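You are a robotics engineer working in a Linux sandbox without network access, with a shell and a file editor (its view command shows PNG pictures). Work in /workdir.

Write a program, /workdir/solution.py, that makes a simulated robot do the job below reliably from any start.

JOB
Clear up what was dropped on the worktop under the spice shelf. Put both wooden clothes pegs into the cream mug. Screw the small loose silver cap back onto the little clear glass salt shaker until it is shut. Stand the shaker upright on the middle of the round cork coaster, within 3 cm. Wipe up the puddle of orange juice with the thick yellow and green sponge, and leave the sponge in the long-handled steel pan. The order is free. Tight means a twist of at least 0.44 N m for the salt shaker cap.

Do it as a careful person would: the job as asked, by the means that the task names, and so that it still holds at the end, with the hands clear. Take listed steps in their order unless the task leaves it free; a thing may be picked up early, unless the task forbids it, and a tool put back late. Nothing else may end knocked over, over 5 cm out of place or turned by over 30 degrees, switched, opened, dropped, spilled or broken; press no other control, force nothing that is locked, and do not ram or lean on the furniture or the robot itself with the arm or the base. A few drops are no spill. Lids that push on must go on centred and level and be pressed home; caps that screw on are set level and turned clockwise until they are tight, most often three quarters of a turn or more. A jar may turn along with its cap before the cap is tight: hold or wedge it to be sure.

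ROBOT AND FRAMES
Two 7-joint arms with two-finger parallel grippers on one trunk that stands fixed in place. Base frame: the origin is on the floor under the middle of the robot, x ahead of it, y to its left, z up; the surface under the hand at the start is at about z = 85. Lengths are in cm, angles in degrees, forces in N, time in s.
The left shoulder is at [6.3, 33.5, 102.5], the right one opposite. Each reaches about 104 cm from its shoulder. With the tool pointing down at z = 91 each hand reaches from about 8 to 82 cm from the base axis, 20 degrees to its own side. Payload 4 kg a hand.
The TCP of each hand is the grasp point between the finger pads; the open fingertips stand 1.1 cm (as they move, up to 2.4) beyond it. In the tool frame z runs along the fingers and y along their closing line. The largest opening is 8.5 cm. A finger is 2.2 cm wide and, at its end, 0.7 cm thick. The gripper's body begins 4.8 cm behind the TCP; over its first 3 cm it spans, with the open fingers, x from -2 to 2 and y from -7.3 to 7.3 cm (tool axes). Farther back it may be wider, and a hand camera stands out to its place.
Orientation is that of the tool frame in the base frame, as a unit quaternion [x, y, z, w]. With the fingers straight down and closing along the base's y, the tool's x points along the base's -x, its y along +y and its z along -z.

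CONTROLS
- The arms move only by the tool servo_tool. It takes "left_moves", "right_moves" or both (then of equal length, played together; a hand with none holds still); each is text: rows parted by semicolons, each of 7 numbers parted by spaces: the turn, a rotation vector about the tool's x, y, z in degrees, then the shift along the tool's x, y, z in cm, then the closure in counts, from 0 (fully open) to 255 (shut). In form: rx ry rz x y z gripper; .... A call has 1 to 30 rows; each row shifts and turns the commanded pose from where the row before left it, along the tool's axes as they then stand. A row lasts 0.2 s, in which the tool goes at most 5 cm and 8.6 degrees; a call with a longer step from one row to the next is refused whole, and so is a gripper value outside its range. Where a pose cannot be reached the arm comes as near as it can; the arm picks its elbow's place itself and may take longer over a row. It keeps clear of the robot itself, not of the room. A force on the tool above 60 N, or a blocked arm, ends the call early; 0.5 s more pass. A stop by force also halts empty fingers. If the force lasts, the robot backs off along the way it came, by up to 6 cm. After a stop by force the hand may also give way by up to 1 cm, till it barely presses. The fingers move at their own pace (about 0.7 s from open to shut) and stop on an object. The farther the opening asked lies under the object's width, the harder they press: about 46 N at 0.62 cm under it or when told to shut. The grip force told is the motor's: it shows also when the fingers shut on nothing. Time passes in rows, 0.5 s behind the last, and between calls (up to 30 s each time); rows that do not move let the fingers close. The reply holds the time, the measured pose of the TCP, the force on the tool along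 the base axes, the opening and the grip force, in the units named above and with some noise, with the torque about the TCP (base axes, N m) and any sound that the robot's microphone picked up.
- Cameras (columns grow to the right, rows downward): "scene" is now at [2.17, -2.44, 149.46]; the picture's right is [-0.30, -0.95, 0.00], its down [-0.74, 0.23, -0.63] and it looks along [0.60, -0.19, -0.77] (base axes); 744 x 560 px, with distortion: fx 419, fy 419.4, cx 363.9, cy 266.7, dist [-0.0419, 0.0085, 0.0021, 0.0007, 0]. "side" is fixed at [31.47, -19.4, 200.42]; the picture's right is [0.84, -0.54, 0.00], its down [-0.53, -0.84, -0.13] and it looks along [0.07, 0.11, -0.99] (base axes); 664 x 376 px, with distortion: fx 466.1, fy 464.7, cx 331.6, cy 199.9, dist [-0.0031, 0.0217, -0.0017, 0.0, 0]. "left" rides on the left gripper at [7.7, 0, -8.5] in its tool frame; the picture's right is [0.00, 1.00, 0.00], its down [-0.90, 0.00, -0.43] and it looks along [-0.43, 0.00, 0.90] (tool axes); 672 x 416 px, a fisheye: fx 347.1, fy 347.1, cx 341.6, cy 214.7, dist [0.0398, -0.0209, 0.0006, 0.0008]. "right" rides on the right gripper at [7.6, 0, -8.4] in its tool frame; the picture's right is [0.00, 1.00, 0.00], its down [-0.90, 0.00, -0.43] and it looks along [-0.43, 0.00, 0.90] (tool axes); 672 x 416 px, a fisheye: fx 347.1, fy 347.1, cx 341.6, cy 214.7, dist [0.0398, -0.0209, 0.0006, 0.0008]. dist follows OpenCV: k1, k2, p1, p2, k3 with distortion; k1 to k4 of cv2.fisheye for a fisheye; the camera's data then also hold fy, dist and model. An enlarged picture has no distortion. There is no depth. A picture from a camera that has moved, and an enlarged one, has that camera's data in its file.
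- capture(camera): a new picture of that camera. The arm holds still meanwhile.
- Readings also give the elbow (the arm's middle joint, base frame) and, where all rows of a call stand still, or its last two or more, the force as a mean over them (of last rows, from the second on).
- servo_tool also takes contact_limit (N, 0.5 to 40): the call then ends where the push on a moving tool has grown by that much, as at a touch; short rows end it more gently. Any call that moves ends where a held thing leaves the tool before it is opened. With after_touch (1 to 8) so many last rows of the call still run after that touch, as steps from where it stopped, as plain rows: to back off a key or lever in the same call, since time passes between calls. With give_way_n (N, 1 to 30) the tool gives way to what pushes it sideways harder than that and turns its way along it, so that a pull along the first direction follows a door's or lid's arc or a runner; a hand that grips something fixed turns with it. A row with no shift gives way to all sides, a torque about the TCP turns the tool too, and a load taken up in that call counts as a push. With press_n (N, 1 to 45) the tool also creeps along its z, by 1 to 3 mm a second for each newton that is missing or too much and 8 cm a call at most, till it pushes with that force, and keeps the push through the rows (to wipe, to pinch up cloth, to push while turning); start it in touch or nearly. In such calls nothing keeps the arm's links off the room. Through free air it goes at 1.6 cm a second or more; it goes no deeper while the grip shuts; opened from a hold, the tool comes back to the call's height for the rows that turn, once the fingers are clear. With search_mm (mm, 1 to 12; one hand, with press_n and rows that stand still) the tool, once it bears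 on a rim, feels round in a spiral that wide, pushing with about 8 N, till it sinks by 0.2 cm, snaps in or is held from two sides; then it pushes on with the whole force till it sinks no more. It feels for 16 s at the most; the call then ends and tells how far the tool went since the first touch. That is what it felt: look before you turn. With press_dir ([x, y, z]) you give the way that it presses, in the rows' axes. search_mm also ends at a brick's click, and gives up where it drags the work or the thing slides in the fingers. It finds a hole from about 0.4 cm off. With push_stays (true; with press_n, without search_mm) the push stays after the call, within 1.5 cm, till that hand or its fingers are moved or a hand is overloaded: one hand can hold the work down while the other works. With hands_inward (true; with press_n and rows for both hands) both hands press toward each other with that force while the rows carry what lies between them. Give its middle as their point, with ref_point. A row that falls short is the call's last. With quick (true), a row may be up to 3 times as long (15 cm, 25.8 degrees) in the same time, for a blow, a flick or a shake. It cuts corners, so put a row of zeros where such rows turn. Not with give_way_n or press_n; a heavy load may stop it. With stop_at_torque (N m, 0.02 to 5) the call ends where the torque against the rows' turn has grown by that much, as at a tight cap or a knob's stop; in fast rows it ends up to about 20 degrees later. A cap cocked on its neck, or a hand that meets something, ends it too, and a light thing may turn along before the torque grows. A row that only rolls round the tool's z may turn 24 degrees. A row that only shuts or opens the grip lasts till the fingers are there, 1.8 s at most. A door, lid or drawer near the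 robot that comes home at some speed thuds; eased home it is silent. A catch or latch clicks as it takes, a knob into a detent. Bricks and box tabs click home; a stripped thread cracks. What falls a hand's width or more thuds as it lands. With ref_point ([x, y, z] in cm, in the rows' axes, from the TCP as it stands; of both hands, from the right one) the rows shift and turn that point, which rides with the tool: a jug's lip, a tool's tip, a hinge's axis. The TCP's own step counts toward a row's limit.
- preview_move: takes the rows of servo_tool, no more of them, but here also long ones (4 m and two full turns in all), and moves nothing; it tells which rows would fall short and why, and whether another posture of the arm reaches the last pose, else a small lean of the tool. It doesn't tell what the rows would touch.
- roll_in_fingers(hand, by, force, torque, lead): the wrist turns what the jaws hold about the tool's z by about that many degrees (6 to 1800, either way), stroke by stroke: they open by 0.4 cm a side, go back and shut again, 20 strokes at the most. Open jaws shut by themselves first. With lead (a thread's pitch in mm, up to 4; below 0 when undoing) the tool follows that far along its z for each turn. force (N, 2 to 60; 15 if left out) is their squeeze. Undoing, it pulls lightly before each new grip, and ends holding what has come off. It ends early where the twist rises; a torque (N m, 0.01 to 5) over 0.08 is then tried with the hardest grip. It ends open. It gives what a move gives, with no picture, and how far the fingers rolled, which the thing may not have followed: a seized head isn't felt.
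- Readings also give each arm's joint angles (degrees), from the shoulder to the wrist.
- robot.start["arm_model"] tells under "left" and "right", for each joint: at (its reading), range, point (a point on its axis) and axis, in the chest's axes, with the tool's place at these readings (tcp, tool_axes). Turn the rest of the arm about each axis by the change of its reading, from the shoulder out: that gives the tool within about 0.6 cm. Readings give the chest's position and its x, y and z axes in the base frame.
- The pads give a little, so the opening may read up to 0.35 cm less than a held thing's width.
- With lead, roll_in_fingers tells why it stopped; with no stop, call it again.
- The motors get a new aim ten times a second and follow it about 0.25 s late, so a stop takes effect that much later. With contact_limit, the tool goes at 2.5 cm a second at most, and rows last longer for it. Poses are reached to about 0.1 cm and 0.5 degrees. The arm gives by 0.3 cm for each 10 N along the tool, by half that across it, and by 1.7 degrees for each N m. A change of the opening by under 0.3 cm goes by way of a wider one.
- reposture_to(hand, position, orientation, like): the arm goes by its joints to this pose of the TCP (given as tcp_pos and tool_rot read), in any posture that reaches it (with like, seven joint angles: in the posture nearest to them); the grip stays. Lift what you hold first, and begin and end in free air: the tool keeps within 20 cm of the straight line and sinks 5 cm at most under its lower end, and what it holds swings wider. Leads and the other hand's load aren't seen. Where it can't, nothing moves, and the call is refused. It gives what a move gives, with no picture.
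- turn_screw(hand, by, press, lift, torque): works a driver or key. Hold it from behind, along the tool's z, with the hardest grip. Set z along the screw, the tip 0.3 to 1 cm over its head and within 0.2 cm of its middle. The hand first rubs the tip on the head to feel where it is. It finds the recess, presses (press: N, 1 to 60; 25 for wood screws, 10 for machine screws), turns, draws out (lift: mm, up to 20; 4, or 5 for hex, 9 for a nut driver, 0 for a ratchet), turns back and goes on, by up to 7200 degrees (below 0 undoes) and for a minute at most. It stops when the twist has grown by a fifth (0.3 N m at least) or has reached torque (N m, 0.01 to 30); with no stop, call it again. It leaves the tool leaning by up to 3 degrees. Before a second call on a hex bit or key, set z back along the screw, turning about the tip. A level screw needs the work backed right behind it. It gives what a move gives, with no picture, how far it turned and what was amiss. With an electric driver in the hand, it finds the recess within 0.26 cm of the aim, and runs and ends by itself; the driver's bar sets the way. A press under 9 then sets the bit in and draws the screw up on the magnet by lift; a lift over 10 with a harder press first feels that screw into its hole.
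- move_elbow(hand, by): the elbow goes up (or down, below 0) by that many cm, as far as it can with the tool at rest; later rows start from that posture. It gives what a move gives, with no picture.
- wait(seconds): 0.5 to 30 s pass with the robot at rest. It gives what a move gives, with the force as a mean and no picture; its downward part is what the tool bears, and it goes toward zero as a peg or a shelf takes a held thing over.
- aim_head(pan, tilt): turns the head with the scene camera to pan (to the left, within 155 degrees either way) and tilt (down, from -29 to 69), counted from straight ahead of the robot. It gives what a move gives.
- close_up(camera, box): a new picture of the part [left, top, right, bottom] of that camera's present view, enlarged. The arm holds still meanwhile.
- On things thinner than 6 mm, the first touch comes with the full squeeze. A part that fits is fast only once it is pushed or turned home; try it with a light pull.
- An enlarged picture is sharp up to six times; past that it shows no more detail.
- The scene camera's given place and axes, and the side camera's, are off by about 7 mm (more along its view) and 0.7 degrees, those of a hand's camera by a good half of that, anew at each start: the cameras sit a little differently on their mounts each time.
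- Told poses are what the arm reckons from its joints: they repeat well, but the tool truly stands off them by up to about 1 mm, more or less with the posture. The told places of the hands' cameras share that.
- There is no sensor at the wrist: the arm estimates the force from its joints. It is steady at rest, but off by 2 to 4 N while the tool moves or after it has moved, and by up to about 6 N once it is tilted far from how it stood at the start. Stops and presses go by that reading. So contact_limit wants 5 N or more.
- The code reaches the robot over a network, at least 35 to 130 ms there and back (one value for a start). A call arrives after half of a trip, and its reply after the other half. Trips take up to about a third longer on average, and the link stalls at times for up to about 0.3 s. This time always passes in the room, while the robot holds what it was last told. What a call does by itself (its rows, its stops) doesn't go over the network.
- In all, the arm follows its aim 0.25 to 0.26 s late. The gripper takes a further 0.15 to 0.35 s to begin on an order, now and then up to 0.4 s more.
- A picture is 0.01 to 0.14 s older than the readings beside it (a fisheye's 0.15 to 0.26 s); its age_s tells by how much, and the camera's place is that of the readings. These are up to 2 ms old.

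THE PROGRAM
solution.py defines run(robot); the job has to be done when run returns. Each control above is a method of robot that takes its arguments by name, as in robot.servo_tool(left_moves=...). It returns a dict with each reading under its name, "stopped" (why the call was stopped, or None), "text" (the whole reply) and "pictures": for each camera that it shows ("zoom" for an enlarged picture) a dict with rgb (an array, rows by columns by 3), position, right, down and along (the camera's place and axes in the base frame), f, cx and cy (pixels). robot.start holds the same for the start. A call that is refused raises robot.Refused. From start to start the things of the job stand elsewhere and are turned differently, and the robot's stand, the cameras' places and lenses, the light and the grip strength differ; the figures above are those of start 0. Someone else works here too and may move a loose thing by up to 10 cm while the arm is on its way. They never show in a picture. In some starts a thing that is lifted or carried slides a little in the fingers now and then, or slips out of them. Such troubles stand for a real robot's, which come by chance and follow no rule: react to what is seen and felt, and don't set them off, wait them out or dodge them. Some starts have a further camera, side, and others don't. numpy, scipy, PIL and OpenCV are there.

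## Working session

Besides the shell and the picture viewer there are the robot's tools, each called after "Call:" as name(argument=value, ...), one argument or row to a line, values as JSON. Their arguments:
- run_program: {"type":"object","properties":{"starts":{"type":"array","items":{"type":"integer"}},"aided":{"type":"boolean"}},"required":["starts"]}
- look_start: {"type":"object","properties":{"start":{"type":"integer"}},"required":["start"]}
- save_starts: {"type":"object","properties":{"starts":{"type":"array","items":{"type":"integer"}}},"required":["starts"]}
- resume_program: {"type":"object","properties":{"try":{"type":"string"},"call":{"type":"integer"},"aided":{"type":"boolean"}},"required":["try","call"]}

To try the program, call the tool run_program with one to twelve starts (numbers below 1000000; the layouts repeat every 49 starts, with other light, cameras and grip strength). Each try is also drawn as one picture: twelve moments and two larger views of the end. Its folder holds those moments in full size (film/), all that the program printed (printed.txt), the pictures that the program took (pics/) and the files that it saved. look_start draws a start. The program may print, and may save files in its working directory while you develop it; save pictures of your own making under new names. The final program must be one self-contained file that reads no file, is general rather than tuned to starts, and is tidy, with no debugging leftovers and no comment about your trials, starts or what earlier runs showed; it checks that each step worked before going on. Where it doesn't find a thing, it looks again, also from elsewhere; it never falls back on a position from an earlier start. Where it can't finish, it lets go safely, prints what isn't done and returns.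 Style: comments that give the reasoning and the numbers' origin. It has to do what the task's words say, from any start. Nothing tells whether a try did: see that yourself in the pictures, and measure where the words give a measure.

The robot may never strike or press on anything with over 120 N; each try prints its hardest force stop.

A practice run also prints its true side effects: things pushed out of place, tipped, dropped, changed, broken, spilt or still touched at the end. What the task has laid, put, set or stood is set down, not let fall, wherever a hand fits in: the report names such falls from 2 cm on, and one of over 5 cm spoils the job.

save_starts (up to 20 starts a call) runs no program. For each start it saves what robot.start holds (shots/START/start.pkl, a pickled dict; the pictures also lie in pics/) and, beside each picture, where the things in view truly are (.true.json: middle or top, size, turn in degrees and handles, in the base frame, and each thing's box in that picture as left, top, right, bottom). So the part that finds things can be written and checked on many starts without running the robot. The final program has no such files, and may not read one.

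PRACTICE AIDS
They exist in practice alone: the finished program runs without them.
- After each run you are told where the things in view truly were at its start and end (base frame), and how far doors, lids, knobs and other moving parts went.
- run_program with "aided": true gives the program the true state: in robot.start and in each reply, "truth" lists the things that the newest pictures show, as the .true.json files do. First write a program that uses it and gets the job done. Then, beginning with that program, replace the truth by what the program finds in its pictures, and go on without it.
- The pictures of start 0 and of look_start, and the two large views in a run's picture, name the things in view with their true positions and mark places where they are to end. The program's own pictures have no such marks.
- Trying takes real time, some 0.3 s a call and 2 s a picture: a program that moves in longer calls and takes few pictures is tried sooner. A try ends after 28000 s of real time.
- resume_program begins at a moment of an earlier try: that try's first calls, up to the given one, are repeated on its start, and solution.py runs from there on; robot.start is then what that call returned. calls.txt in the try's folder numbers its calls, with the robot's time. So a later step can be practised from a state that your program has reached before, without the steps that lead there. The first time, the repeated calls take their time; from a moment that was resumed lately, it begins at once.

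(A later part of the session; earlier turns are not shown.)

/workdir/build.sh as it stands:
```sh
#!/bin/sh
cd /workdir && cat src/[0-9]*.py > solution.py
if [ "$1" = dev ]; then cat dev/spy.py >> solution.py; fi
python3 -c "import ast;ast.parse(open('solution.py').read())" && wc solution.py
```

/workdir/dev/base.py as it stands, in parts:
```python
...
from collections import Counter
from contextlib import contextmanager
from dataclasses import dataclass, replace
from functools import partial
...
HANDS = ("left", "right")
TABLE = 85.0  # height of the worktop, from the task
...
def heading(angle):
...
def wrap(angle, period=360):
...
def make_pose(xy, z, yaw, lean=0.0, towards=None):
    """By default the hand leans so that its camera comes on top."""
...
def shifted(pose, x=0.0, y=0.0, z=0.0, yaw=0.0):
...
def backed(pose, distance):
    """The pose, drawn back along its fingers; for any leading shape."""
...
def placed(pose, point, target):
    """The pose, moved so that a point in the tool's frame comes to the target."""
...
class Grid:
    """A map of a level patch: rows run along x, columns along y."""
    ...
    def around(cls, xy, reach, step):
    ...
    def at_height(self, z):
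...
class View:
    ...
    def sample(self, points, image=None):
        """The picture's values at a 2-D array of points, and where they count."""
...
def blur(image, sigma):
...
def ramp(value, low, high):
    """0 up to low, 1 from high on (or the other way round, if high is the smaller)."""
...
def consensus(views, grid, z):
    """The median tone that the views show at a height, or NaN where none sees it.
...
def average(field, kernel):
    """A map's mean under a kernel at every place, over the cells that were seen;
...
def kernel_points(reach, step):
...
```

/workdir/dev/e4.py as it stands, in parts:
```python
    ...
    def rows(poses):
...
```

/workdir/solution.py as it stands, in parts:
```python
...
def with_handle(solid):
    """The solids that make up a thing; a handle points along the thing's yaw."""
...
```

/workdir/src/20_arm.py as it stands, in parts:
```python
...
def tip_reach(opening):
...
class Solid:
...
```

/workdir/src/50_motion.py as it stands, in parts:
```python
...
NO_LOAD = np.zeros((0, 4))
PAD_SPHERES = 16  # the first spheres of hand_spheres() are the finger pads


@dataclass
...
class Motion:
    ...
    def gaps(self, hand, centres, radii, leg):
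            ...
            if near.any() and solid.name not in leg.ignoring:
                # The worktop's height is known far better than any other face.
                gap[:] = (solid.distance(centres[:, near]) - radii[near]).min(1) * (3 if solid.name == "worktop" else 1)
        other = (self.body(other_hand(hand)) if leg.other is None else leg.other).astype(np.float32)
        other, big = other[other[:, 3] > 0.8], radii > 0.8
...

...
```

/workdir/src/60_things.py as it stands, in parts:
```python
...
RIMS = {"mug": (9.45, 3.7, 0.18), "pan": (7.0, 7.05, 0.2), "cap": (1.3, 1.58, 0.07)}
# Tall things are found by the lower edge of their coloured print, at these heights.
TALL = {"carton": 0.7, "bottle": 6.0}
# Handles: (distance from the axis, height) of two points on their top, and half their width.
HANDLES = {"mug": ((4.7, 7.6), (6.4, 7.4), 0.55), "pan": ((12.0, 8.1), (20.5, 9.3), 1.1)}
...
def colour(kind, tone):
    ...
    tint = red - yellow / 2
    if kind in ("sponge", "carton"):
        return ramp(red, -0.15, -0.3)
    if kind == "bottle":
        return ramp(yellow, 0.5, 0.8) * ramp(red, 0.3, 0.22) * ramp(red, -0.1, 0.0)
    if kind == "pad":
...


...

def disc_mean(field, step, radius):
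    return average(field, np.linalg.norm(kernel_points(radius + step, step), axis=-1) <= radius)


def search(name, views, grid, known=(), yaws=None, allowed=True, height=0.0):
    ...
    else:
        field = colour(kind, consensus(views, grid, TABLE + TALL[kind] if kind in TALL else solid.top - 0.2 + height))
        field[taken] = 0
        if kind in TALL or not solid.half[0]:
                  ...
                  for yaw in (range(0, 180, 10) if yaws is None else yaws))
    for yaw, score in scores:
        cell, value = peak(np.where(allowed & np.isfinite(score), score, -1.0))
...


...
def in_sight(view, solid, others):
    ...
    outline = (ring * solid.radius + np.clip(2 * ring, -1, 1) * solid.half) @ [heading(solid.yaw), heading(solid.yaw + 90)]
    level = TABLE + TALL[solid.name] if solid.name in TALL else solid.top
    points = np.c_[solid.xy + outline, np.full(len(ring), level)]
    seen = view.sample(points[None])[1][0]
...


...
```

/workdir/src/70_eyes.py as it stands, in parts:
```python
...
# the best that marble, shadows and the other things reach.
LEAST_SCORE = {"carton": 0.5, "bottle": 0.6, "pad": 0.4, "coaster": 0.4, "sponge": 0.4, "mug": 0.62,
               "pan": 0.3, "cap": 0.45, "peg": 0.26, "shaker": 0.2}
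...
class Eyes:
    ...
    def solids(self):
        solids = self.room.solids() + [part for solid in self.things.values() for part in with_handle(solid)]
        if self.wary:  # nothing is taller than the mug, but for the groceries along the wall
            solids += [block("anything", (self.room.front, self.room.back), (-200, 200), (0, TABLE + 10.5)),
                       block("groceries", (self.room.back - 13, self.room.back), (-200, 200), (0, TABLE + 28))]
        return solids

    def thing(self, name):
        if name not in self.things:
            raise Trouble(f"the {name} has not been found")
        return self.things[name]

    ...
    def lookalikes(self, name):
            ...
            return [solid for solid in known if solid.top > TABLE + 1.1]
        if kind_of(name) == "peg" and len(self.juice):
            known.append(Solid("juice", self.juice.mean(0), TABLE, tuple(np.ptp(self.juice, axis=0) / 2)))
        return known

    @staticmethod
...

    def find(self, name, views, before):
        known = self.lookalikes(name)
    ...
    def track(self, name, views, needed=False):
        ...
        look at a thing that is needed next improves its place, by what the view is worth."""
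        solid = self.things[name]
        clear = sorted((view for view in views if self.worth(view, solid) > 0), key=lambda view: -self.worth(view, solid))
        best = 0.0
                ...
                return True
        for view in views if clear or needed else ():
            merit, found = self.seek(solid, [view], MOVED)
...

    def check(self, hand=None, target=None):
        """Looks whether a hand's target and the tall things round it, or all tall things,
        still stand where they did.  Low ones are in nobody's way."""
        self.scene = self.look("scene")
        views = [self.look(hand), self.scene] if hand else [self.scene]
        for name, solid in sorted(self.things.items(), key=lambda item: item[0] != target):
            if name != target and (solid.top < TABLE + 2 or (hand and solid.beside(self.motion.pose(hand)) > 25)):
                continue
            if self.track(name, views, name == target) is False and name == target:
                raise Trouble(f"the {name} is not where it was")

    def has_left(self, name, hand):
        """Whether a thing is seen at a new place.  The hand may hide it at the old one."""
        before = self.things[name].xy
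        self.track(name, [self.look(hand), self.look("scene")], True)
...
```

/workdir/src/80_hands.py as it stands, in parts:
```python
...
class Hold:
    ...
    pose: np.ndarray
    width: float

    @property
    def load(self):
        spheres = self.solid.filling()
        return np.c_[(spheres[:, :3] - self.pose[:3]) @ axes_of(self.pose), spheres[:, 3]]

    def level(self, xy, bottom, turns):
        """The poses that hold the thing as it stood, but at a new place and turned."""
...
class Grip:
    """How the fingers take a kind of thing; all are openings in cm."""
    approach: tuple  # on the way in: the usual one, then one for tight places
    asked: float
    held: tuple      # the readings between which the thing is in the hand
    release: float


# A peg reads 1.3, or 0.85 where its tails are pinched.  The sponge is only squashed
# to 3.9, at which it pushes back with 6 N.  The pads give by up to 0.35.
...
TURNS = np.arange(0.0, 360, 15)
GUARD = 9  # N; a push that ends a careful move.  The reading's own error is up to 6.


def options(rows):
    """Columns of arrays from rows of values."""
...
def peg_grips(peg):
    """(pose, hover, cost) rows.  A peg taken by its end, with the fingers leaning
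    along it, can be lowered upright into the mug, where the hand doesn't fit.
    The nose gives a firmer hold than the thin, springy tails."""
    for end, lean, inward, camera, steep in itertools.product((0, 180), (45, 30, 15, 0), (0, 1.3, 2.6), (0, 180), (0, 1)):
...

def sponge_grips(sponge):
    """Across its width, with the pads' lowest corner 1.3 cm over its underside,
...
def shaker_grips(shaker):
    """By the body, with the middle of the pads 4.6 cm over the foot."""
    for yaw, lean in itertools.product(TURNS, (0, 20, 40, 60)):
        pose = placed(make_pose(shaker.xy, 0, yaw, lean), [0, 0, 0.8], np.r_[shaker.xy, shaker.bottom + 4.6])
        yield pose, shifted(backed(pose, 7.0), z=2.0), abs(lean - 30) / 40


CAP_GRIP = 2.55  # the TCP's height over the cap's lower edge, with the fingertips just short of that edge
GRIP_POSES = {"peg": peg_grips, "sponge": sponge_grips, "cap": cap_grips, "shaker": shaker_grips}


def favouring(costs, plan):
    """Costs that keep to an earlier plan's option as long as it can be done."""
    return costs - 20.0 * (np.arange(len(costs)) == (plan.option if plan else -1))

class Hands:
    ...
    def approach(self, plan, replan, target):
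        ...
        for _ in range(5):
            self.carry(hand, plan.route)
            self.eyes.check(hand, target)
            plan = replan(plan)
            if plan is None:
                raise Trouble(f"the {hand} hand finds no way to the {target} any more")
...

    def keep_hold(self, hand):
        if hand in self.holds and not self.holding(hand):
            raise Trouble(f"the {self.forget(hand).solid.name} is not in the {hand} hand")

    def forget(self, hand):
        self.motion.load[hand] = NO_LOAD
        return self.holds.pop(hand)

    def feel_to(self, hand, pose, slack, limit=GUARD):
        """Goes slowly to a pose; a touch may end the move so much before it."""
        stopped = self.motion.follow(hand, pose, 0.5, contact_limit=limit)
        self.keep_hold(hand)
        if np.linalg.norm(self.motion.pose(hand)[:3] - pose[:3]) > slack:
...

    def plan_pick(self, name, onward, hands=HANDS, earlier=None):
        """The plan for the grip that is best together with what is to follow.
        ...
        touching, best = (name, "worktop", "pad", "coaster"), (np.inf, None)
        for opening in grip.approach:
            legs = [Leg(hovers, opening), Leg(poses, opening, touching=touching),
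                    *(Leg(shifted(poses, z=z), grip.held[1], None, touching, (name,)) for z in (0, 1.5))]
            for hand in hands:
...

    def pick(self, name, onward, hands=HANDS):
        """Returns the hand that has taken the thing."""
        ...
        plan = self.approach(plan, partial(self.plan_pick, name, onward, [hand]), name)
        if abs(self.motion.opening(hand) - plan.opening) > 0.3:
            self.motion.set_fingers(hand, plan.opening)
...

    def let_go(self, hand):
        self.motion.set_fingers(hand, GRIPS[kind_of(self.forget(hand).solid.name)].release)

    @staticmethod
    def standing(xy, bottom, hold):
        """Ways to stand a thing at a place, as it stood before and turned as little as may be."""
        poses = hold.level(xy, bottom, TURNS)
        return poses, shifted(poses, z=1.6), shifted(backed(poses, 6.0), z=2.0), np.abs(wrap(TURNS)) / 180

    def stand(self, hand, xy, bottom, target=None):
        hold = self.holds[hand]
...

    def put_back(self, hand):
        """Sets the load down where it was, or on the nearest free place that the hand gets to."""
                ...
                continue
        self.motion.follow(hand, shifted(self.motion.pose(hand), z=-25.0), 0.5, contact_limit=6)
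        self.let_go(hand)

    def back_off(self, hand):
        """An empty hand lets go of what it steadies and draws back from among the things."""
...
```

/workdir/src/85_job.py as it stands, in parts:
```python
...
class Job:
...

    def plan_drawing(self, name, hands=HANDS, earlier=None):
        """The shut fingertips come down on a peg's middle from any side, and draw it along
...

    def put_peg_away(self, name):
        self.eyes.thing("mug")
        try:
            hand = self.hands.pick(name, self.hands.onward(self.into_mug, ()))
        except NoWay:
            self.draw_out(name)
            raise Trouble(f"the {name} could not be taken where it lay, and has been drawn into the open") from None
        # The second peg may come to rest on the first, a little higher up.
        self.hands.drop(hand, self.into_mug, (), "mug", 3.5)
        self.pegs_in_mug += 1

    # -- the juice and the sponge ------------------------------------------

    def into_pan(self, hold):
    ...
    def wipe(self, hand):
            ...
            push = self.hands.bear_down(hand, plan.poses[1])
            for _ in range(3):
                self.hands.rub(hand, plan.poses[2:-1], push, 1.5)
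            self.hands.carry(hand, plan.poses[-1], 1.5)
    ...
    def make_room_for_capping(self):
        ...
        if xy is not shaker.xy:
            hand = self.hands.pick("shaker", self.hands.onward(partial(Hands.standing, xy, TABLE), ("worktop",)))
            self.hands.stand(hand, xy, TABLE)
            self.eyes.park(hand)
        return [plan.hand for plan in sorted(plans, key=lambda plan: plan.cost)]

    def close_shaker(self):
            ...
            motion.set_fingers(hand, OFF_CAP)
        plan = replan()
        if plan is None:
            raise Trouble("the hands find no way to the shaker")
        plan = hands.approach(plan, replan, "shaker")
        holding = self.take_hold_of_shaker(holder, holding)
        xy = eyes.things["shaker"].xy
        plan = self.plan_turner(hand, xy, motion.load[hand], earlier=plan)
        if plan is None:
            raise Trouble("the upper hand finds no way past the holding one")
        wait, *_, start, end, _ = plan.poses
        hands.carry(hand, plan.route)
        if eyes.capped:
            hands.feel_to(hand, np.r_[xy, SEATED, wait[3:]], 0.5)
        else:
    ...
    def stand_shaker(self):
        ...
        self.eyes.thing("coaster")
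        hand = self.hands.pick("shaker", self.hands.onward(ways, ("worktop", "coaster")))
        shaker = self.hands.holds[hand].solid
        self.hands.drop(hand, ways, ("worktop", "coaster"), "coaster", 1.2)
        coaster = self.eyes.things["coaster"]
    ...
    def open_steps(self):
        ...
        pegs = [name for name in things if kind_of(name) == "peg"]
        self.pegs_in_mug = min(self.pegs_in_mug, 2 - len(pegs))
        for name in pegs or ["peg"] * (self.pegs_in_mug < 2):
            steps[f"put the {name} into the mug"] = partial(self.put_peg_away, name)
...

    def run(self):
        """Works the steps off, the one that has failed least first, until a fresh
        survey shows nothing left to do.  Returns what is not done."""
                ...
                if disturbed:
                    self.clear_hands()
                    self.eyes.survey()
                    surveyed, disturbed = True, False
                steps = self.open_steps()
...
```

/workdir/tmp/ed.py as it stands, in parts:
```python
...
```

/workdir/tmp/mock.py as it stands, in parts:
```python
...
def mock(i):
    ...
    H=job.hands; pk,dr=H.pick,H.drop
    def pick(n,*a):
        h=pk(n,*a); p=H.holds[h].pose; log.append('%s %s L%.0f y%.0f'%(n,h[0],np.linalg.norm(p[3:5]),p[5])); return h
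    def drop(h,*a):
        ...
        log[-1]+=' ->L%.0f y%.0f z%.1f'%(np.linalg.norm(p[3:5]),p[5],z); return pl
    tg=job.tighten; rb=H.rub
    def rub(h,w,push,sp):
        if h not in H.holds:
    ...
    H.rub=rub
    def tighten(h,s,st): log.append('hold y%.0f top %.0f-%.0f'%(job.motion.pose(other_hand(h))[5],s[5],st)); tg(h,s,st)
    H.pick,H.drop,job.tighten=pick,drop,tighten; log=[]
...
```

```bash
cd /workdir/tmp; cp -r ../src ../src_031; cat > e1.py <<'E'
from ed import edit
edit('00_head.py',[("from contextlib import contextmanager\n","")])
edit('50_motion.py',[("""                # The worktop's height is known far better than any other face.
                gap[:] = (solid.distance(centres[:, near]) - radii[near]).min(1) * (3 if solid.name == "worktop" else 1)
""","""                # The height of the worktop and of its mats is known far better than any other face.
                gap[:] = (solid.distance(centres[:, near]) - radii[near]).min(1) * (3 if solid.name in FLAT else 1)
"""),
("""PAD_SPHERES = 16  # the first spheres of hand_spheres() are the finger pads
""","""PAD_SPHERES = 16  # the first spheres of hand_spheres() are the finger pads
FLAT = ("worktop", "pad", "coaster")
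""")])
edit('60_things.py',[
("""# Tall things are found by the lower edge of their coloured print, at these heights.
TALL = {"carton": 0.7, "bottle": 6.0}
""","""# Tall things are found by bands of their print, (height, colour), any of which may be hidden.
TALL = {"carton": ((0.7, "green"), (9.0, "white"), (19.4, "green")), "bottle": ((6.0, "yellow"),)}
"""),
("""    if kind in ("sponge", "carton"):
        return ramp(red, -0.15, -0.3)
    if kind == "bottle":
""","""    if kind in ("sponge", "green"):
        return ramp(red, -0.15, -0.3)
    if kind == "white":
        return ramp(light, 0.2, 0.7) * ramp(red, -0.15, -0.07)
    if kind == "yellow":
"""),
(("""    else:
        field = colour(kind, consensus(views, grid, TABLE + TALL""","    for yaw, score in scores:"),
"""    elif kind in TALL:
        fields = [colour(band, consensus(views, grid, TABLE + level)) for level, band in TALL[kind]]
        scores = [(0.0, np.nan_to_num([outline_score(solid, field, grid.step, 0, 1.2, True) for field in fields]).mean(0))]
    else:
        field = colour(kind, consensus(views, grid, solid.top - 0.2 + height))
        field[taken] = 0
        if not solid.half[0]:
            yaws = [0]
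        scores = ((yaw, outline_score(solid, field, grid.step, yaw, 0.6 if kind == "peg" else 1.2))
                  for yaw in (range(0, 180, 10) if yaws is None else yaws))
"""),
("""def disc_mean(""",'''def foot_score(mug, view):
    """How well a view shows the near half of the mug's foot, pale above the darker
    worktop, within 1.3 cm of its place: 0.7 or more, against 0.6 for anything else."""
    grid = Grid.around(mug.xy, 6, 0.15)
    light, seen = view.sample(grid.at_height(TABLE + 0.4), view.tone[..., 2])
    slope = np.dstack(np.gradient(blur(light, 1), grid.step))
    slope /= np.where(seen, np.hypot(np.linalg.norm(slope, axis=-1), 0.5), np.nan)[..., None]
    points = kernel_points(4.3, grid.step)
    radius = np.linalg.norm(points, axis=-1) + 1e-6
    arc = np.exp(-0.5 * ((radius - 3.8) / 0.15) ** 2) * (points @ (view.position[:2] - mug.xy) > 0)
    score = -2 / np.pi * sum(average(slope[..., k], arc * points[..., k] / radius) for k in (0, 1))
    return np.nan_to_num(score)[np.linalg.norm(grid.xy - mug.xy, axis=-1) < 1.3].max()


def disc_mean('''),
("""    level = TABLE + TALL[solid.name] if solid.name in TALL else solid.top
""","""    level = TABLE + np.mean([band[0] for band in TALL[solid.name]]) if solid.name in TALL else solid.top
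"""),
])
edit('70_eyes.py',[
('"carton": 0.5,','"carton": 0.48,'),
("""        if self.wary:  # nothing is taller than the mug, but for the groceries along the wall
            solids += [block("anything", (self.room.front, self.room.back), (-200, 200), (0, TABLE + 10.5)),
                       block("groceries", (self.room.back - 13, self.room.back), (-200, 200), (0, TABLE + 28))]
        return solids
""","""        if self.wary:  # nothing is taller than the mug, but for the groceries along the wall
            solids.append(block("anything", (self.room.front, self.room.back), (-200, 200), (0, TABLE + 10.5)))
        if self.wary or not self.has_found(*TALL):
            solids.append(block("groceries", (self.room.back - 13, self.room.back), (-200, 200), (0, TABLE + 28)))
        return solids

    def has_found(self, *names):
        return all(name in self.things for name in names)
"""),
("""        if kind_of(name) == "peg" and len(self.juice):
            known.append(Solid("juice", self.juice.mean(0), TABLE, tuple(np.ptp(self.juice, axis=0) / 2)))
        return known
""","""        if kind_of(name) == "peg":  # the other peg's side and shadow reach beyond its outline
            known = [replace(solid, radius=0.7) if kind_of(solid.name) == "peg" else solid for solid in known]
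            if len(self.juice):
                known.append(Solid("juice", self.juice.mean(0), TABLE, tuple(np.ptp(self.juice, axis=0) / 2)))
        return known
"""),
(("""    @staticmethod
    def convincing(""","    def find(self"),
'''    def convincing(self, merit, solid, before):
        """A fainter find will do at a place where such a thing was, unless another find accounts for that."""
        def close(one, other):
            return kind_of(one.name) == kind_of(other.name) and np.linalg.norm(one.xy - other.xy) < 1.5

        again = solid and any(close(old, solid) and not any(close(old, new) for new in self.things.values())
                              for old in before.values())
        return merit >= (STILL_THERE if again else 1)

'''),
(("""        solid = self.things[name]
        clear = sorted(""","""        for view in views if clear or needed"""),
'''        solid, best, clear = self.things[name], 0.0, False
        for worth, view in sorted(((self.worth(view, solid), view) for view in views), key=lambda pair: -pair[0]):
            merit, found = self.seek(solid, [view], 1.5)
            if merit >= 1 and np.linalg.norm(found.xy - solid.xy) < 1.3:  # short of the search's border
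                weight = worth * needed
                self.trust[name] += weight
                if weight > 0.5 * self.trust[name]:
                    solid.yaw = found.yaw
                solid.xy = solid.xy + (found.xy - solid.xy) * weight / max(self.trust[name], 1e-6)
                return True
            best, clear = max(best, merit), clear or (worth > 0 and found is not None)
        # With a hand over its rim, the mug's foot would pass for a rim nearer to the camera.
        if name == "mug" and max(foot_score(solid, view) for view in views) > 0.68:
            return True
'''),
])
edit('80_hands.py',[
("""    width: float

    @property
    def load""","""    width: float

    def __post_init__(self):
        # Closing fingers turn a long thing into line with them.
        self.solid = replace(self.solid, yaw=self.solid.yaw + wrap(self.pose[5] - self.solid.yaw, 180))

    @property
    def load"""),
('''    """How the fingers take a kind of thing; all are openings in cm."""
    approach: tuple  # on the way in: the usual one, then one for tight places
    asked: float
    held: tuple      # the readings between which the thing is in the hand
    release: float
''','''    """A way of taking a thing; the numbers are openings in cm."""
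    poses: callable  # gives the (pose, hover, cost) rows to choose from
    approach: tuple  # on the way in: the usual one, then one for tight places
    asked: float
    held: tuple      # the readings between which the thing is in the hand
    release: float
'''),
(("# A peg reads 1.3, or","TURNS ="),""),
("""GUARD = 9  # N; a push that ends a careful move.  The reading's own error is up to 6.
""","""GUARD = 9        # N; a push that ends a careful move.  The reading's own error is up to 6.
LIFT = 2.5       # loads are carried no higher than they need be: this clears the mats with some sag
CAP_GRIP = 2.55  # the TCP's height over the cap's lower edge, with the fingertips just short of that edge
"""),
('''    """(pose, hover, cost) rows.  A peg taken by its end, with the fingers leaning
    along it, can be lowered upright into the mug, where the hand doesn't fit.
    The nose gives a firmer hold than the thin, springy tails."""''',
'''    """A peg taken by its end, with the fingers leaning along it, can be lowered
    upright into the mug, where the hand doesn't fit.  The nose gives a firmer hold
    than the thin, springy tails."""'''),
("""def sponge_grips(""",'''def skew_grips(peg):
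    """By its middle and askew, for a peg that lies where the hand can't get into line with it."""
    for end, skew, lean, camera in itertools.product((0, 180), range(-60, 61, 15), (0, 15, 30, 45, 60), (0, 180)):
        towards = peg.yaw + end + skew
        corner = [1.1 if camera else -1.1, 0, tip_reach(1.3)]
        spot = np.r_[peg.xy - (1.1 - lean / 60) * heading(towards), peg.bottom + 0.15]
        pose = placed(make_pose(peg.xy, 0, towards + camera, lean, towards), corner, spot)
        yield pose, shifted(backed(pose, 3.0), z=2.5), (skew / 30) ** 2 + lean / 60 + camera / 180


def sponge_grips('''),
('''    """By the body, with the middle of the pads 4.6 cm over the foot."""''','''    """By the body, with the middle of the pads just under its centre of mass, 3.6 cm over the foot."""'''),
("shaker.bottom + 4.6","shaker.bottom + 3.6"),
(("CAP_GRIP = 2.55  # the TCP's height over the cap's lower edge, with the fingertips just short of that edge\nGRIP_POSES","\n\ndef favouring"),
'''# A peg reads 1.3, or 0.85 where its tails are pinched.  The sponge is only squashed to 3.9,
# at which it pushes back with 6 N.  The shaker, 3.9 wide, gets about 20 N: it tapers upwards,
# so the full squeeze would drive it out of the fingers.  The pads give by up to 0.35.
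GRIPS = {"peg": Grip(peg_grips, (3.2, 2.3), 0.0, (0.5, 1.7), 2.5),
         "cap": Grip(cap_grips, (5.4, 4.7), 0.0, (3.2, 3.9), 5.0),
         "shaker": Grip(shaker_grips, (6.6, 5.4), 3.4, (3.3, 4.5), 5.6),
         "sponge": Grip(sponge_grips, (8.2, 7.2), 3.9, (3.5, 4.5), 7.2)}
SKEW_GRIP = replace(GRIPS["peg"], poses=skew_grips, approach=(7.5, 5.6))
'''),
("""            self.carry(hand, plan.route)
            self.eyes.check(hand, target)
""","""            self.carry(hand, plan.route)
            if self.eyes.check(hand, target) and hand in self.holds:
                raise Trouble(f"the {target} has been moved, and a full hand hides too much to follow it")
"""),
(("    def keep_hold(self, hand):","    def forget("),
'''    def keep_hold(self, hand):
        """The shaker tapers, so the opening also tells when it has slid by 1.5 cm or more."""
        if hand not in self.holds:
            return
        hold = self.holds[hand]
        if not self.holding(hand):
            raise Trouble(f"the {self.forget(hand).solid.name} is not in the {hand} hand")
        if hold.solid.name == "shaker" and self.motion.opening(hand) < hold.width - 0.2:
            self.lower(hand)
            raise Trouble(f"the shaker has slid in the {hand} hand, and needs a new grip")

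'''),
(("    def plan_pick(self","        for opening in grip.approach:"),
'''    def plan_pick(self, name, grip, onward, hands, earlier=None):
        """The plan for the grip that is best together with what is to follow.
        onward(plan, hold) gives the cost of the rest, which is infinite if it can't be done."""
        solid = self.eyes.thing(name)
        poses, hovers, base_costs = options(grip.poses(solid))
        touching, best = (name,) + FLAT, (np.inf, None)
'''),
("for z in (0, 1.5))]","for z in (0, LIFT))]"),
(("    def pick(self","        if abs(self.motion.opening(hand) - plan.opening)"),
'''    def pick(self, name, onward, hands=HANDS, grip=None):
        """Returns the hand that has taken the thing."""
        grip = grip or GRIPS[kind_of(name)]
        plan = self.plan_pick(name, grip, onward, hands)
        if plan is None:
            raise NoWay(f"no hand has a way to take the {name}")
        hand = plan.hand
        self.motion.set_fingers(hand, plan.opening)
        plan = self.approach(plan, partial(self.plan_pick, name, grip, onward, [hand]), name)
'''),
(("""        for _ in range(3):
            plan = replan()""","    def let_go("),
'''        plan = replan()
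        if plan is None:
            raise NoWay(f"there is no way to set the {hold.solid.name} down")
        plan = self.approach(plan, replan, target)
        self.feel_to(hand, plan.poses[1], slack)
        if target and self.eyes.has_left(target, hand):
            self.carry(hand, plan.poses[0], 2.0)
            raise Trouble(f"the {target} has been moved")
        self.let_go(hand)
        self.carry(hand, plan.poses[-1], 2.0)
        return plan

'''),
("""    @staticmethod
    def standing(""",'''    def lower(self, hand):
        """Sets the load down on whatever is under it."""
        self.motion.follow(hand, shifted(self.motion.pose(hand), z=-25.0), 0.5, contact_limit=6)
        self.let_go(hand)

    @staticmethod
    def standing('''),
("shifted(poses, z=1.6), shifted(backed","shifted(poses, z=LIFT), shifted(backed"),
(("    def stand(self","    def put_back("),
'''    def stand(self, hand, xy, bottom):
        """A thing that has slid in the fingers touches down early, but stands all the same."""
        hold = self.holds[hand]
        plan = self.drop(hand, partial(self.standing, xy, bottom), FLAT, None, LIFT)
        solid, yaw = hold.solid, hold.solid.yaw + plan.poses[1][5] - hold.pose[5]
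        self.eyes.things[solid.name] = replace(solid, yaw=yaw).at(xy, bottom)

    def move(self, name, xy, grip=None):
        """Takes a thing to another place on the worktop."""
        hand = self.pick(name, self.onward(partial(self.standing, xy, TABLE), FLAT), grip=grip)
        self.stand(hand, xy, TABLE)
        self.eyes.trust[name] = 0.2
        self.eyes.park(hand)

'''),
("""        self.motion.follow(hand, shifted(self.motion.pose(hand), z=-25.0), 0.5, contact_limit=6)
        self.let_go(hand)

    def back_off""","""        self.lower(hand)

    def back_off"""),
])
edit('70_eyes.py',[
(("    def check(self, hand=None","    def has_left("),
'''    def check(self, hand=None, target=None):
        """Looks whether a hand's target and the tall things round it, or all tall things, still
        stand where they did; low ones are in nobody's way.  True if the target has been moved."""
        self.scene = self.look("scene")
        views = [self.look(hand), self.scene] if hand else [self.scene]
        before = target and self.things[target].xy
        for name, solid in sorted(self.things.items(), key=lambda item: item[0] != target):
            if name != target and (solid.top < TABLE + 2 or (hand and solid.beside(self.motion.pose(hand)) > 25)):
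                continue
            if self.track(name, views, name == target) is False and name == target:
                raise Trouble(f"the {name} is not where it was")
        return bool(target) and np.linalg.norm(self.things[target].xy - before) > 1.5

''')])
edit('85_job.py',[
(("    def plan_drawing(","        # The second peg may come"),
'''    def put_peg_away(self, name):
        """A peg that can't be taken by its end where it lies is first brought into the open."""
        self.eyes.thing("mug")
        take = partial(self.hands.pick, name, self.hands.onward(self.into_mug, ()))
        try:
            hand = take()
        except NoWay:
            places = [xy for xy in self.eyes.free_places(self.eyes.things[name], 7)]
            if not places:
                raise
            self.hands.move(name, places[0], SKEW_GRIP)
            hand = take()
'''),
("""            hand = self.hands.pick("shaker", self.hands.onward(partial(Hands.standing, xy, TABLE), ("worktop",)))
            self.hands.stand(hand, xy, TABLE)
            self.eyes.park(hand)
""","""            self.hands.move("shaker", xy)
"""),
("""self.hands.onward(ways, ("worktop", "coaster")))""","""self.hands.onward(ways, FLAT))"""),
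("""self.hands.drop(hand, ways, ("worktop", "coaster"), "coaster", 1.2)""","""self.hands.drop(hand, ways, FLAT, "coaster", LIFT)"""),
("""        self.pegs_in_mug = min(self.pegs_in_mug, 2 - len(pegs))
""",""),
("""    def run(self):
        \"\"\"Works""",'''    def look_over(self):
        """Surveys the worktop, and again from elsewhere while a thing is missing that an arm could knock over."""
        self.clear_hands()
        for _ in range(3):
            self.eyes.survey()
            if self.eyes.has_found("mug", "pan", "shaker", *TALL):
                break

    def run(self):
        \"\"\"Works'''),
("""                    self.clear_hands()
                    self.eyes.survey()
""","""                    self.look_over()
"""),
])
E
python3 e1.py && cd .. && ./build.sh dev
```

```text
Traceback (most recent call last):
  File "/workdir/tmp/e1.py", line 2, in <module>
    edit('00_head.py',[("from contextlib import contextmanager\n","")])
    ~~~~^^^^^^^^^^^^^^^^^^^^^^^^^^^^^^^^^^^^^^^^^^^^^^^^^^^^^^^^^^^^^^^
  File "/workdir/tmp/ed.py", line 7, in edit
    assert s.count(a)==1,(p,a,s.count(a)); s=s.replace(a,b)
           ^^^^^^^^^^^^^
AssertionError: ('/workdir/src/00_head.py', 'from contextlib import contextmanager\n', 0)
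```

```bash
cd /workdir; diff -r src src_031 && echo same; cat -A src/00_head.py | sed -n 1,30p; grep -n contextmanager src/*
```

```text
same
"""Clears up the worktop under the spice shelf: both pegs into the mug, the juice$
wiped up and the sponge left in the pan, the cap screwed onto the salt shaker, and$
the shaker stood on the coaster.$
$
The hands first look the worktop over.  The marble's veins tell how the cameras sit$
on their mounts, and the things are found by their outlines and colours.  Each move$
is played through in a model of the arm before it is made, each thing is looked at$
again just before the hand closes or opens, and a last survey checks the result.$
$
Lengths are in cm, angles in degrees, forces in N, all in the robot's base frame.$
"""$
$
src/10_geometry.py:3:from contextlib import contextmanager
```

```bash
cd /workdir/tmp; python3 - <<'E'
s=open('e1.py').read()
s=s.replace("edit('00_head.py'","edit('10_geometry.py'")
s=s.replace("places = [xy for xy in self.eyes.free_places(self.eyes.things[name], 7)]","places = self.eyes.free_places(self.eyes.things[name])")
s+='''
edit('70_eyes.py',[
(("    def free_places(","    # -- pictures"),
\'\'\'    def wet_patch(self):
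        """A list with the rectangle round the juice, if there is any."""
        if not len(self.juice):
            return []
        return [block("juice", *(np.percentile(self.juice, (0, 100), axis=0).T), (0, TABLE))]

    def free_places(self, solid):
        """Places on the open worktop with 3 cm of room round a thing, near and roomy ones first."""
        room = self.room
        places = Grid((room.front + 10, room.back - 32), (room.side + 25, room.side + 72), 5).xy.reshape(-1, 2)
        others = [part for other in self.things.values() if other.name != solid.name for part in with_handle(other)]
        spare = np.min([other.beside(places) for other in others + self.wet_patch() + room.solids()[:2]], 0)
        spare -= np.hypot(*solid.half) + solid.radius
        order = np.argsort(np.linalg.norm(places - solid.xy, axis=1) - 2 * np.minimum(spare, 7))
        return list(places[order][spare[order] > 3])

\'\'\'),
("""            if len(self.juice):
                known.append(Solid("juice", self.juice.mean(0), TABLE, tuple(np.ptp(self.juice, axis=0) / 2)))
""","""            known += self.wet_patch()
"""),
])
'''
open('e1.py','w').write(s)
E
python3 e1.py && cd .. && ./build.sh dev; python3 -m pyflakes solution.py 2>&1 | head
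```

```text
  2253  13913 115405 solution.py
python3.13: No module named pyflakes
```

```bash
cd /workdir/tmp; export OMP_NUM_THREADS=1; python3 - <<'E'
s=open('mock.py').read()
s=s.replace("def pick(n,*a):\n        h=pk(n,*a);","def pick(n,*a,**k):\n        y0=job.eyes.things[n].yaw; h=pk(n,*a,**k); n+=(' SKEW%.0f'%wrap(H.holds[h].solid.yaw-y0)) if k.get('grip') else '';")
i=s.index("    tg=job.tighten; rb=H.rub"); j=s.index("    def tighten(")
s=s[:i]+"    tg=job.tighten\n"+s[j:]
open('mock.py','w').write(s)
E
(python3 mock.py 10 27 0 1 2 3 4 5 6 7 8 9 11 12 13 > m1.txt 2>&1 &) ; timeout 570 python3 mock.py 14 15 16 17 18 19 20 21 22 23 24 25 26 28 29 > m2.txt 2>&1; sleep 5; cat m1.txt m2.txt | cut -c1-420
```

```text
10 [] 342s/85s peg 1 SKEW-0 l L15 y142 ->L15 y-158 z85.0 | peg 1 l L45 y22 ->L15 y120 z86.7 | peg 2 SKEW60 l L60 y-6 ->L60 y-21 z85.0 | peg 2 l L45 y-21 ->L15 y-120 z86.7 | sponge r L15 y-13 ->L15 y-13 z86.5 | cap r L0 y-75 | hold y-150 top -100-40 | shaker l L60 y-105 ->L60 y-90 z85.6
27 [] 296s/69s peg 1 SKEW-15 r L45 y71 ->L45 y71 z85.0 | peg 1 l L45 y71 ->L30 y150 z87.5 | peg 2 l L45 y-103 ->L30 y-165 z87.5 | sponge r L15 y-16 ->L15 y-16 z86.5 | cap l L0 y75 | hold y105 top 110-40 | shaker l L60 y-105 ->L60 y-105 z85.6
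0 [] 275s/83s peg 1 r L15 y103 ->L45 y75 z88.7 | peg 2 l L45 y57 ->L30 y135 z87.5 | sponge r L15 y166 ->L15 y-14 z86.5 | cap r L0 y-60 | hold y-120 top -85-40 | shaker l L60 y-120 ->L60 y-105 z85.6
1 [] 282s/71s peg 1 l L30 y-43 ->L30 y-165 z87.5 | peg 2 l L45 y-119 ->L30 y-165 z87.5 | sponge r L15 y-61 ->L15 y-16 z86.5 | cap l L0 y-180 | hold y120 top 140-40 | shaker l L60 y-105 ->L60 y-105 z85.6
2 [] 283s/64s peg 1 l L30 y-35 ->L45 y-150 z88.7 | peg 2 l L30 y-14 ->L45 y-150 z88.7 | sponge r L28 y21 ->L28 y156 z87.0 | cap r L0 y45 | hold y-120 top 245-40 | shaker l L60 y-120 ->L60 y-120 z85.6
3 [] 282s/83s peg 1 r L30 y134 ->L30 y195 z86.7 | peg 2 l L45 y-65 ->L15 y-150 z86.7 | sponge r L15 y-77 ->L15 y-2 z86.5 | cap l L0 y-90 | hold y135 top -190-40 | shaker l L60 y-135 ->L60 y-135 z85.6
4 [] 271s/56s peg 1 r L45 y100 ->L30 y180 z87.5 | peg 2 r L45 y73 ->L30 y195 z87.5 | sponge r L15 y-12 ->L15 y3 z86.5 | cap l L0 y45 | hold y105 top 125-40 | shaker l L60 y45 ->L60 y-90 z85.6
14 [] 283s/75s peg 1 r L15 y137 ->L45 y180 z88.7 | peg 2 r L30 y82 ->L30 y195 z87.5 | sponge r L15 y-21 ->L15 y24 z86.5 | cap r L0 y60 | hold y-120 top 245-40 | shaker l L60 y-120 ->L60 y-105 z85.6
15 [] 261s/65s peg 1 l L30 y-161 ->L15 y-150 z86.7 | peg 2 l L15 y-151 ->L45 y-60 z88.7 | sponge r L15 y-86 ->L15 y-41 z86.5 | cap r L0 y-75 | hold y30 top 50-40 | shaker l L40 y-75 ->L40 y-90 z85.6
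16 [] 292s/63s peg 1 l L45 y-109 ->L30 y-150 z87.5 | peg 2 r L30 y32 ->L30 y195 z87.5 | sponge r L15 y-76 ->L15 y-16 z86.5 | shaker l L40 y-75 ->L40 y-75 z85.0 | cap r L0 y-0 | hold y-75 top -45-60 | shaker l L60 y-75 ->L60 y-90 z85.6
17 [] 275s/61s peg 1 l L45 y-124 ->L30 y-150 z87.5 | peg 2 r L30 y77 ->L45 y195 z88.7 | sponge r L15 y53 ->L15 y53 z86.5 | cap r L0 y60 | hold y-120 top -85-40 | shaker l L40 y-105 ->L40 y-90 z85.6
18 [] 285s/68s peg 1 l L30 y-125 ->L30 y-135 z87.5 | peg 2 r L45 y100 ->L30 y195 z87.5 | sponge r L28 y137 ->L28 y2 z87.0 | cap l L0 y-105 | hold y135 top -205-40 | shaker l L60 y-120 ->L60 y-90 z85.6
19 [] 266s/72s peg 1 l L45 y55 ->L30 y150 z87.5 | peg 2 l L15 y-2 ->L45 y-135 z88.7 | sponge r L15 y89 ->L15 y-1 z86.5 | cap r L0 y-45 | hold y-105 top -85-40 | shaker l L60 y-105 ->L60 y-105 z85.6
20 [] 266s/132s peg 1 r L15 y1 ->L45 y-75 z88.7 | peg 2 l L30 y-140 ->L15 y-150 z86.7 | sponge l L28 y-97 ->L28 y-37 z87.0 | cap l L0 y75 | hold y90 top 120-60 | shaker l L40 y-60 ->L40 y-90 z85.6
```

```bash
cd /workdir/tmp; pkill -f mock.py; python3 - <<'E'
from ed import edit
edit('80_hands.py',[("abs(lean - 30) / 40","abs(lean - 30) / 15")])
E
cd ..; ./build.sh dev
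```

```text
  2253  13913 115405 solution.py
```

Call:
run_program(
  starts=[10,11,15,16,25,26,27,13,14,17,18,19],
  aided=true,
)

```text
start 10: the program ran to its end; ended at 617 s after 328 calls; force stops 0; side effects: none; picture: runs/035_start10/film.png
truly, at the start (base frame, cm): clothes peg middle [69.0, 12.4, 85.5], turned 142.0 degrees; mug middle [56.3, 12.3, 89.7], turned 12.0 degrees; clothes peg middle [69.8, -23.3, 85.5], turned -66.0 degrees; salt shaker middle [27.1, -25.8, 88.9], turned 55.0 degrees; coaster top [47.3, -50.8, 85.6], turned -25.0 degrees; sponge middle [34.5, -10.9, 86.6]; milk pan middle [73.1, -43.3, 89.9], turned 39.0 degrees; salt shaker cap middle [39.0, 1.4, 85.7], turned -90.0 degrees; lid middle [77.5, 10.0, 111.7], turned -90.0 degrees; scouring pad middle [37.0, 14.4, 85.5], turned -2.0 degrees; spice bottle middle [69.7, -2.0, 139.0], turned -74.0 degrees; spice bottle middle [70.9, 5.5, 139.0], turned -83.0 degrees; spice bottle middle [69.7, 13.0, 139.0], turned -92.0 degrees; spice bottle middle [70.9, -9.5, 139.0], turned -65.0 degrees; sunflower oil bottle middle [77.5, 10.0, 98.6], turned -90.0 degrees; clothes peg leg middle [68.1, 12.3, 85.5], turned to -0.0 degrees (shut 0.0, open 11.0)
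truly, at the end (base frame, cm): clothes peg middle [53.8, 11.1, 88.4], turned -49.0 degrees; mug middle [56.4, 12.1, 89.7], turned 8.0 degrees; clothes peg middle [55.5, 12.1, 88.9], turned -120.0 degrees; salt shaker middle [47.2, -50.6, 89.5], turned 78.0 degrees; coaster top [47.3, -50.8, 85.6], turned -25.0 degrees; sponge middle [67.3, -48.0, 87.1]; milk pan middle [73.1, -43.3, 89.9], turned 39.0 degrees; salt shaker cap middle [47.2, -50.6, 93.1], turned 122.0 degrees; tap spout middle [70.0, 56.3, 112.2], turned to 0.0 degrees (shut 0.0, open 60.0); coaster middle [47.3, -50.8, 85.3], turned -25.0 degrees; spice jar middle [69.7, -30.0, 137.2], turned -50.0 degrees; spice jar middle [68.7, -21.0, 137.2], turned -90.0 degrees; scouring pad middle [37.0, 14.4, 85.5], turned -2.0 degrees; lid middle [77.5, -22.6, 105.1], turned -90.0 degrees; jar lid middle [69.7, -30.0, 141.4], turned -50.0 degrees; spice bottle middle [69.7, 28.0, 139.0], turned -110.0 degrees
truly, parts that move: clothes peg leg turns from 0 (shut) to 11 (open) degrees: -0 at the start, -0 to -0 on the way, -0 at the end; tap spout turns from 0 (shut) to 60 (open) degrees: 0 at the start, 0 to 0 on the way, 0 at the end; tap lever turns from 0 (shut) to 40 (open) degrees: 0 at the start, 0 to 0 on the way, 0 at the end; sink unit cupboard drawer slides from 0 (shut) to 475 (open) mm: 0 at the start, 0 to 0 on the way, 0 at the end; clothes peg leg turns from 0 (shut) to 11 (open) degrees: -0 at the start, -0 to -0 on the way, -0 at the end; clothes peg leg turns from 0 (shut) to 11 (open) degrees: -0 at the start, -0 to -0 on the way, -0 at the end; clothes peg leg turns from 0 (shut) to 11 (open) degrees: 11 at the start, 11 to 11 on the way, 11 at the end; clothes peg leg turns from 0 (shut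) to 11 (open) degrees: 11 at the start, 11 to 11 on the way, 11 at the end
[51] 77 s: put the peg 1 into the mug.
[72] 123 s: put the peg 2 into the mug.
[109] 212 s: wipe up the juice and leave the sponge in the pan.
[144] 292 s: screw the cap onto the shaker.
[217] 459 s: stand the shaker on the coaster.
[228] The coaster is 2 cm from where it was.
[228] Trouble: the coaster has been moved, and a full hand hides too much to follow it.
[274] 539 s: stand the shaker on the coaster.
[329] All done.

start 11: the program ran to its end; ended at 493 s after 267 calls; force stops 0; side effects: none; picture: runs/035_start11/film.png
truly, at the start (base frame, cm): clothes peg middle [60.9, 10.3, 85.5], turned 34.0 degrees; mug middle [67.8, 28.5, 89.7], turned -169.0 degrees; clothes peg middle [31.0, -13.2, 85.5], turned 11.0 degrees; salt shaker middle [39.2, -9.4, 88.9], turned 72.0 degrees; coaster top [35.2, -44.5, 85.6], turned 114.0 degrees; sponge middle [47.8, 2.4, 86.6]; milk pan middle [63.0, -25.3, 89.9], turned -98.0 degrees; salt shaker cap middle [39.0, 12.7, 85.7], turned -90.0 degrees; clothes peg leg middle [31.6, -12.5, 85.5], turned to -0.0 degrees (shut 0.0, open 11.0); scouring pad middle [37.0, 25.7, 85.5], turned -2.0 degrees; spice jar middle [68.7, -16.0, 137.2], turned -90.0 degrees; coaster middle [35.2, -44.5, 85.3], turned 114.0 degrees; spice jar middle [69.7, -25.0, 137.2], turned -50.0 degrees; jar lid middle [68.7, -16.0, 141.4], turned -90.0 degrees; lid middle [77.5, -11.3, 105.1], turned -90.0 degrees; jar lid middle [69.7, -25.0, 141.4], turned -50.0 degrees
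truly, at the end (base frame, cm): clothes peg middle [69.0, 29.4, 88.8], turned -81.0 degrees; mug middle [68.0, 28.7, 89.7], turned -167.0 degrees; clothes peg middle [70.7, 29.9, 89.0], turned 51.0 degrees; salt shaker middle [35.2, -44.4, 89.5], turned 45.0 degrees; coaster top [35.2, -44.5, 85.6], turned 114.0 degrees; sponge middle [64.1, -17.8, 87.1]; milk pan middle [63.0, -25.3, 89.9], turned -98.0 degrees; salt shaker cap middle [35.2, -44.4, 93.1], turned -63.0 degrees; coaster middle [35.2, -44.5, 85.3], turned 114.0 degrees; scouring pad middle [37.0, 25.7, 85.5], turned -2.0 degrees; tap spout middle [70.0, 61.3, 112.2], turned to 0.0 degrees (shut 0.0, open 60.0); clothes peg leg middle [70.4, 30.5, 89.7], turned to -0.0 degrees (shut 0.0, open 11.0); clothes peg leg middle [68.8, 28.5, 88.6], turned to -0.0 degrees (shut 0.0, open 11.0); spice bottle middle [69.7, 33.0, 139.0], turned -110.0 degrees; spice jar middle [69.7, -25.0, 137.2], turned -50.0 degrees; tea tin middle [71.7, -39.0, 139.6], turned -82.0 degrees
truly, parts that move: clothes peg leg turns from 0 (shut) to 11 (open) degrees: -0 at the start, -0 to -0 on the way, -0 at the end; tap spout turns from 0 (shut) to 60 (open) degrees: 0 at the start, 0 to 0 on the way, 0 at the end; sink unit cupboard drawer slides from 0 (shut) to 475 (open) mm: 0 at the start, 0 to 0 on the way, 0 at the end; tap lever turns from 0 (shut) to 40 (open) degrees: 0 at the start, 0 to 0 on the way, 0 at the end; clothes peg leg turns from 0 (shut) to 11 (open) degrees: -0 at the start, -0 to -0 on the way, -0 at the end; clothes peg leg turns from 0 (shut) to 11 (open) degrees: -0 at the start, -0 to -0 on the way, -0 at the end; clothes peg leg turns from 0 (shut) to 11 (open) degrees: -0 at the start, -0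 to -0 on the way, -0 at the end; clothes peg leg turns from 0 (shut) to 11 (open) degrees: -0 at the start, -0 to -0 on the way, -0 at the end
[49] 68 s: put the peg 1 into the mug.
[74] 126 s: put the peg 2 into the mug.
[96] 182 s: wipe up the juice and leave the sponge in the pan.
[134] 267 s: screw the cap onto the shaker.
[209] 425 s: stand the shaker on the coaster.
[268] All done.

start 15: the program ran to its end; ended at 682 s after 381 calls; force stops 0; side effects: none; picture: runs/035_start15/film.png
truly, at the start (base frame, cm): clothes peg middle [45.9, 12.7, 85.5], turned 19.0 degrees; mug middle [57.9, 29.2, 89.7], turned 7.0 degrees; clothes peg middle [37.9, -18.4, 85.5], turned -151.0 degrees; salt shaker middle [47.0, 1.0, 88.9], turned -102.0 degrees; coaster top [31.9, -28.8, 85.6], turned -3.0 degrees; sponge middle [35.2, -5.2, 86.6]; milk pan middle [55.8, -23.0, 89.9], turned -98.0 degrees; clothes peg leg middle [46.3, 13.5, 85.5], turned to -0.0 degrees (shut 0.0, open 11.0); clothes peg leg middle [37.6, -19.3, 85.5], turned to -0.0 degrees (shut 0.0, open 11.0); salt shaker cap middle [31.8, 15.0, 85.7], turned -90.0 degrees; lid middle [70.3, -9.0, 105.1], turned -90.0 degrees; coaster middle [31.9, -28.8, 85.3], turned -3.0 degrees; scouring pad middle [29.8, 28.0, 85.5], turned -2.0 degrees; lid middle [77.5, 20.0, 111.7], turned -90.0 degrees; long life milk carton middle [70.3, -9.0, 95.1], turned -90.0 degrees; spice jar middle [69.7, -20.0, 137.2], turned -50.0 degrees
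truly, at the end (base frame, cm): clothes peg middle [56.0, 29.0, 88.6], turned 66.0 degrees; mug middle [58.2, 29.1, 89.7], turned 7.0 degrees; clothes peg middle [57.5, 29.3, 89.0], turned -162.0 degrees; salt shaker middle [31.9, -28.9, 89.5], turned -120.0 degrees; coaster top [31.9, -28.8, 85.6], turned -3.0 degrees; sponge middle [57.0, -15.7, 87.1]; milk pan middle [55.8, -23.0, 89.9], turned -98.0 degrees; salt shaker cap middle [31.9, -28.9, 93.1], turned -23.0 degrees; coaster middle [31.9, -28.8, 85.3], turned -3.0 degrees; clothes peg leg middle [55.9, 30.0, 88.7], turned to -0.0 degrees (shut 0.0, open 11.0); clothes peg leg middle [57.3, 28.6, 88.4], turned to -0.0 degrees (shut 0.0, open 11.0); scouring pad middle [29.8, 28.0, 85.5], turned -2.0 degrees; tap spout middle [70.0, 66.3, 112.2], turned to 0.0 degrees (shut 0.0, open 60.0); lid middle [70.3, -9.0, 105.1], turned -90.0 degrees; long life milk carton middle [70.3, -9.0, 95.1], turned -90.0 degrees; lid middle [77.5, 20.0, 111.7], turned -90.0 degrees
truly, parts that move: clothes peg leg turns from 0 (shut) to 11 (open) degrees: -0 at the start, -0 to -0 on the way, -0 at the end; clothes peg leg turns from 0 (shut) to 11 (open) degrees: -0 at the start, -0 to -0 on the way, -0 at the end; tap spout turns from 0 (shut) to 60 (open) degrees: 0 at the start, 0 to 0 on the way, 0 at the end; sink unit cupboard drawer slides from 0 (shut) to 475 (open) mm: 0 at the start, 0 to 0 on the way, 0 at the end; clothes peg leg turns from 0 (shut) to 11 (open) degrees: -0 at the start, -0 to -0 on the way, -0 at the end; clothes peg leg turns from 0 (shut) to 11 (open) degrees: -0 at the start, -0 to -0 on the way, -0 at the end; tap lever turns from 0 (shut) to 40 (open) degrees: 0 at the start, 0 to 0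 on the way, 0 at the end; clothes peg leg turns from 0 (shut) to 11 (open) degrees: 11 at the start, 11 to 11 on the way, 11 at the end
[52] 70 s: put the peg 1 into the mug.
[61] Trouble: the peg 1 is not in the left hand.
[107] 166 s: put the peg 2 into the mug.
[130] 225 s: wipe up the juice and leave the sponge in the pan.
[168] 308 s: screw the cap onto the shaker.
[181] Trouble: the hands find no way to the shaker.
[232] 408 s: put the peg 1 into the mug.
[255] 461 s: screw the cap onto the shaker.
[326] 614 s: stand the shaker on the coaster.
[382] All done.

start 16: the program ran to its end; ended at 471 s after 267 calls; force stops 0; side effects: none; picture: runs/035_start16/film.png
truly, at the start (base frame, cm): clothes peg middle [51.2, 2.6, 85.5], turned 71.0 degrees; mug middle [66.4, 13.6, 89.7], turned 159.0 degrees; clothes peg middle [72.6, -16.6, 85.5], turned -148.0 degrees; salt shaker middle [60.4, -22.4, 88.9], turned -81.0 degrees; coaster top [39.2, -19.1, 85.6], turned 49.0 degrees; sponge middle [52.0, -17.0, 86.6]; milk pan middle [70.9, -44.1, 89.9], turned -21.0 degrees; salt shaker cap middle [44.0, 1.6, 85.7], turned -90.0 degrees; scouring pad middle [42.0, 14.6, 85.5], turned -2.0 degrees; coaster middle [39.2, -19.1, 85.3], turned 49.0 degrees; clothes peg leg middle [50.9, 3.5, 85.5], turned to -0.0 degrees (shut 0.0, open 11.0); spice jar middle [73.7, -21.0, 137.2], turned -90.0 degrees; spice jar middle [74.7, -30.0, 137.2], turned -50.0 degrees; jar lid middle [73.7, -21.0, 141.4], turned -90.0 degrees; jar lid middle [74.7, -30.0, 141.4], turned -50.0 degrees; spice bottle middle [75.9, -9.5, 139.0], turned -65.0 degrees
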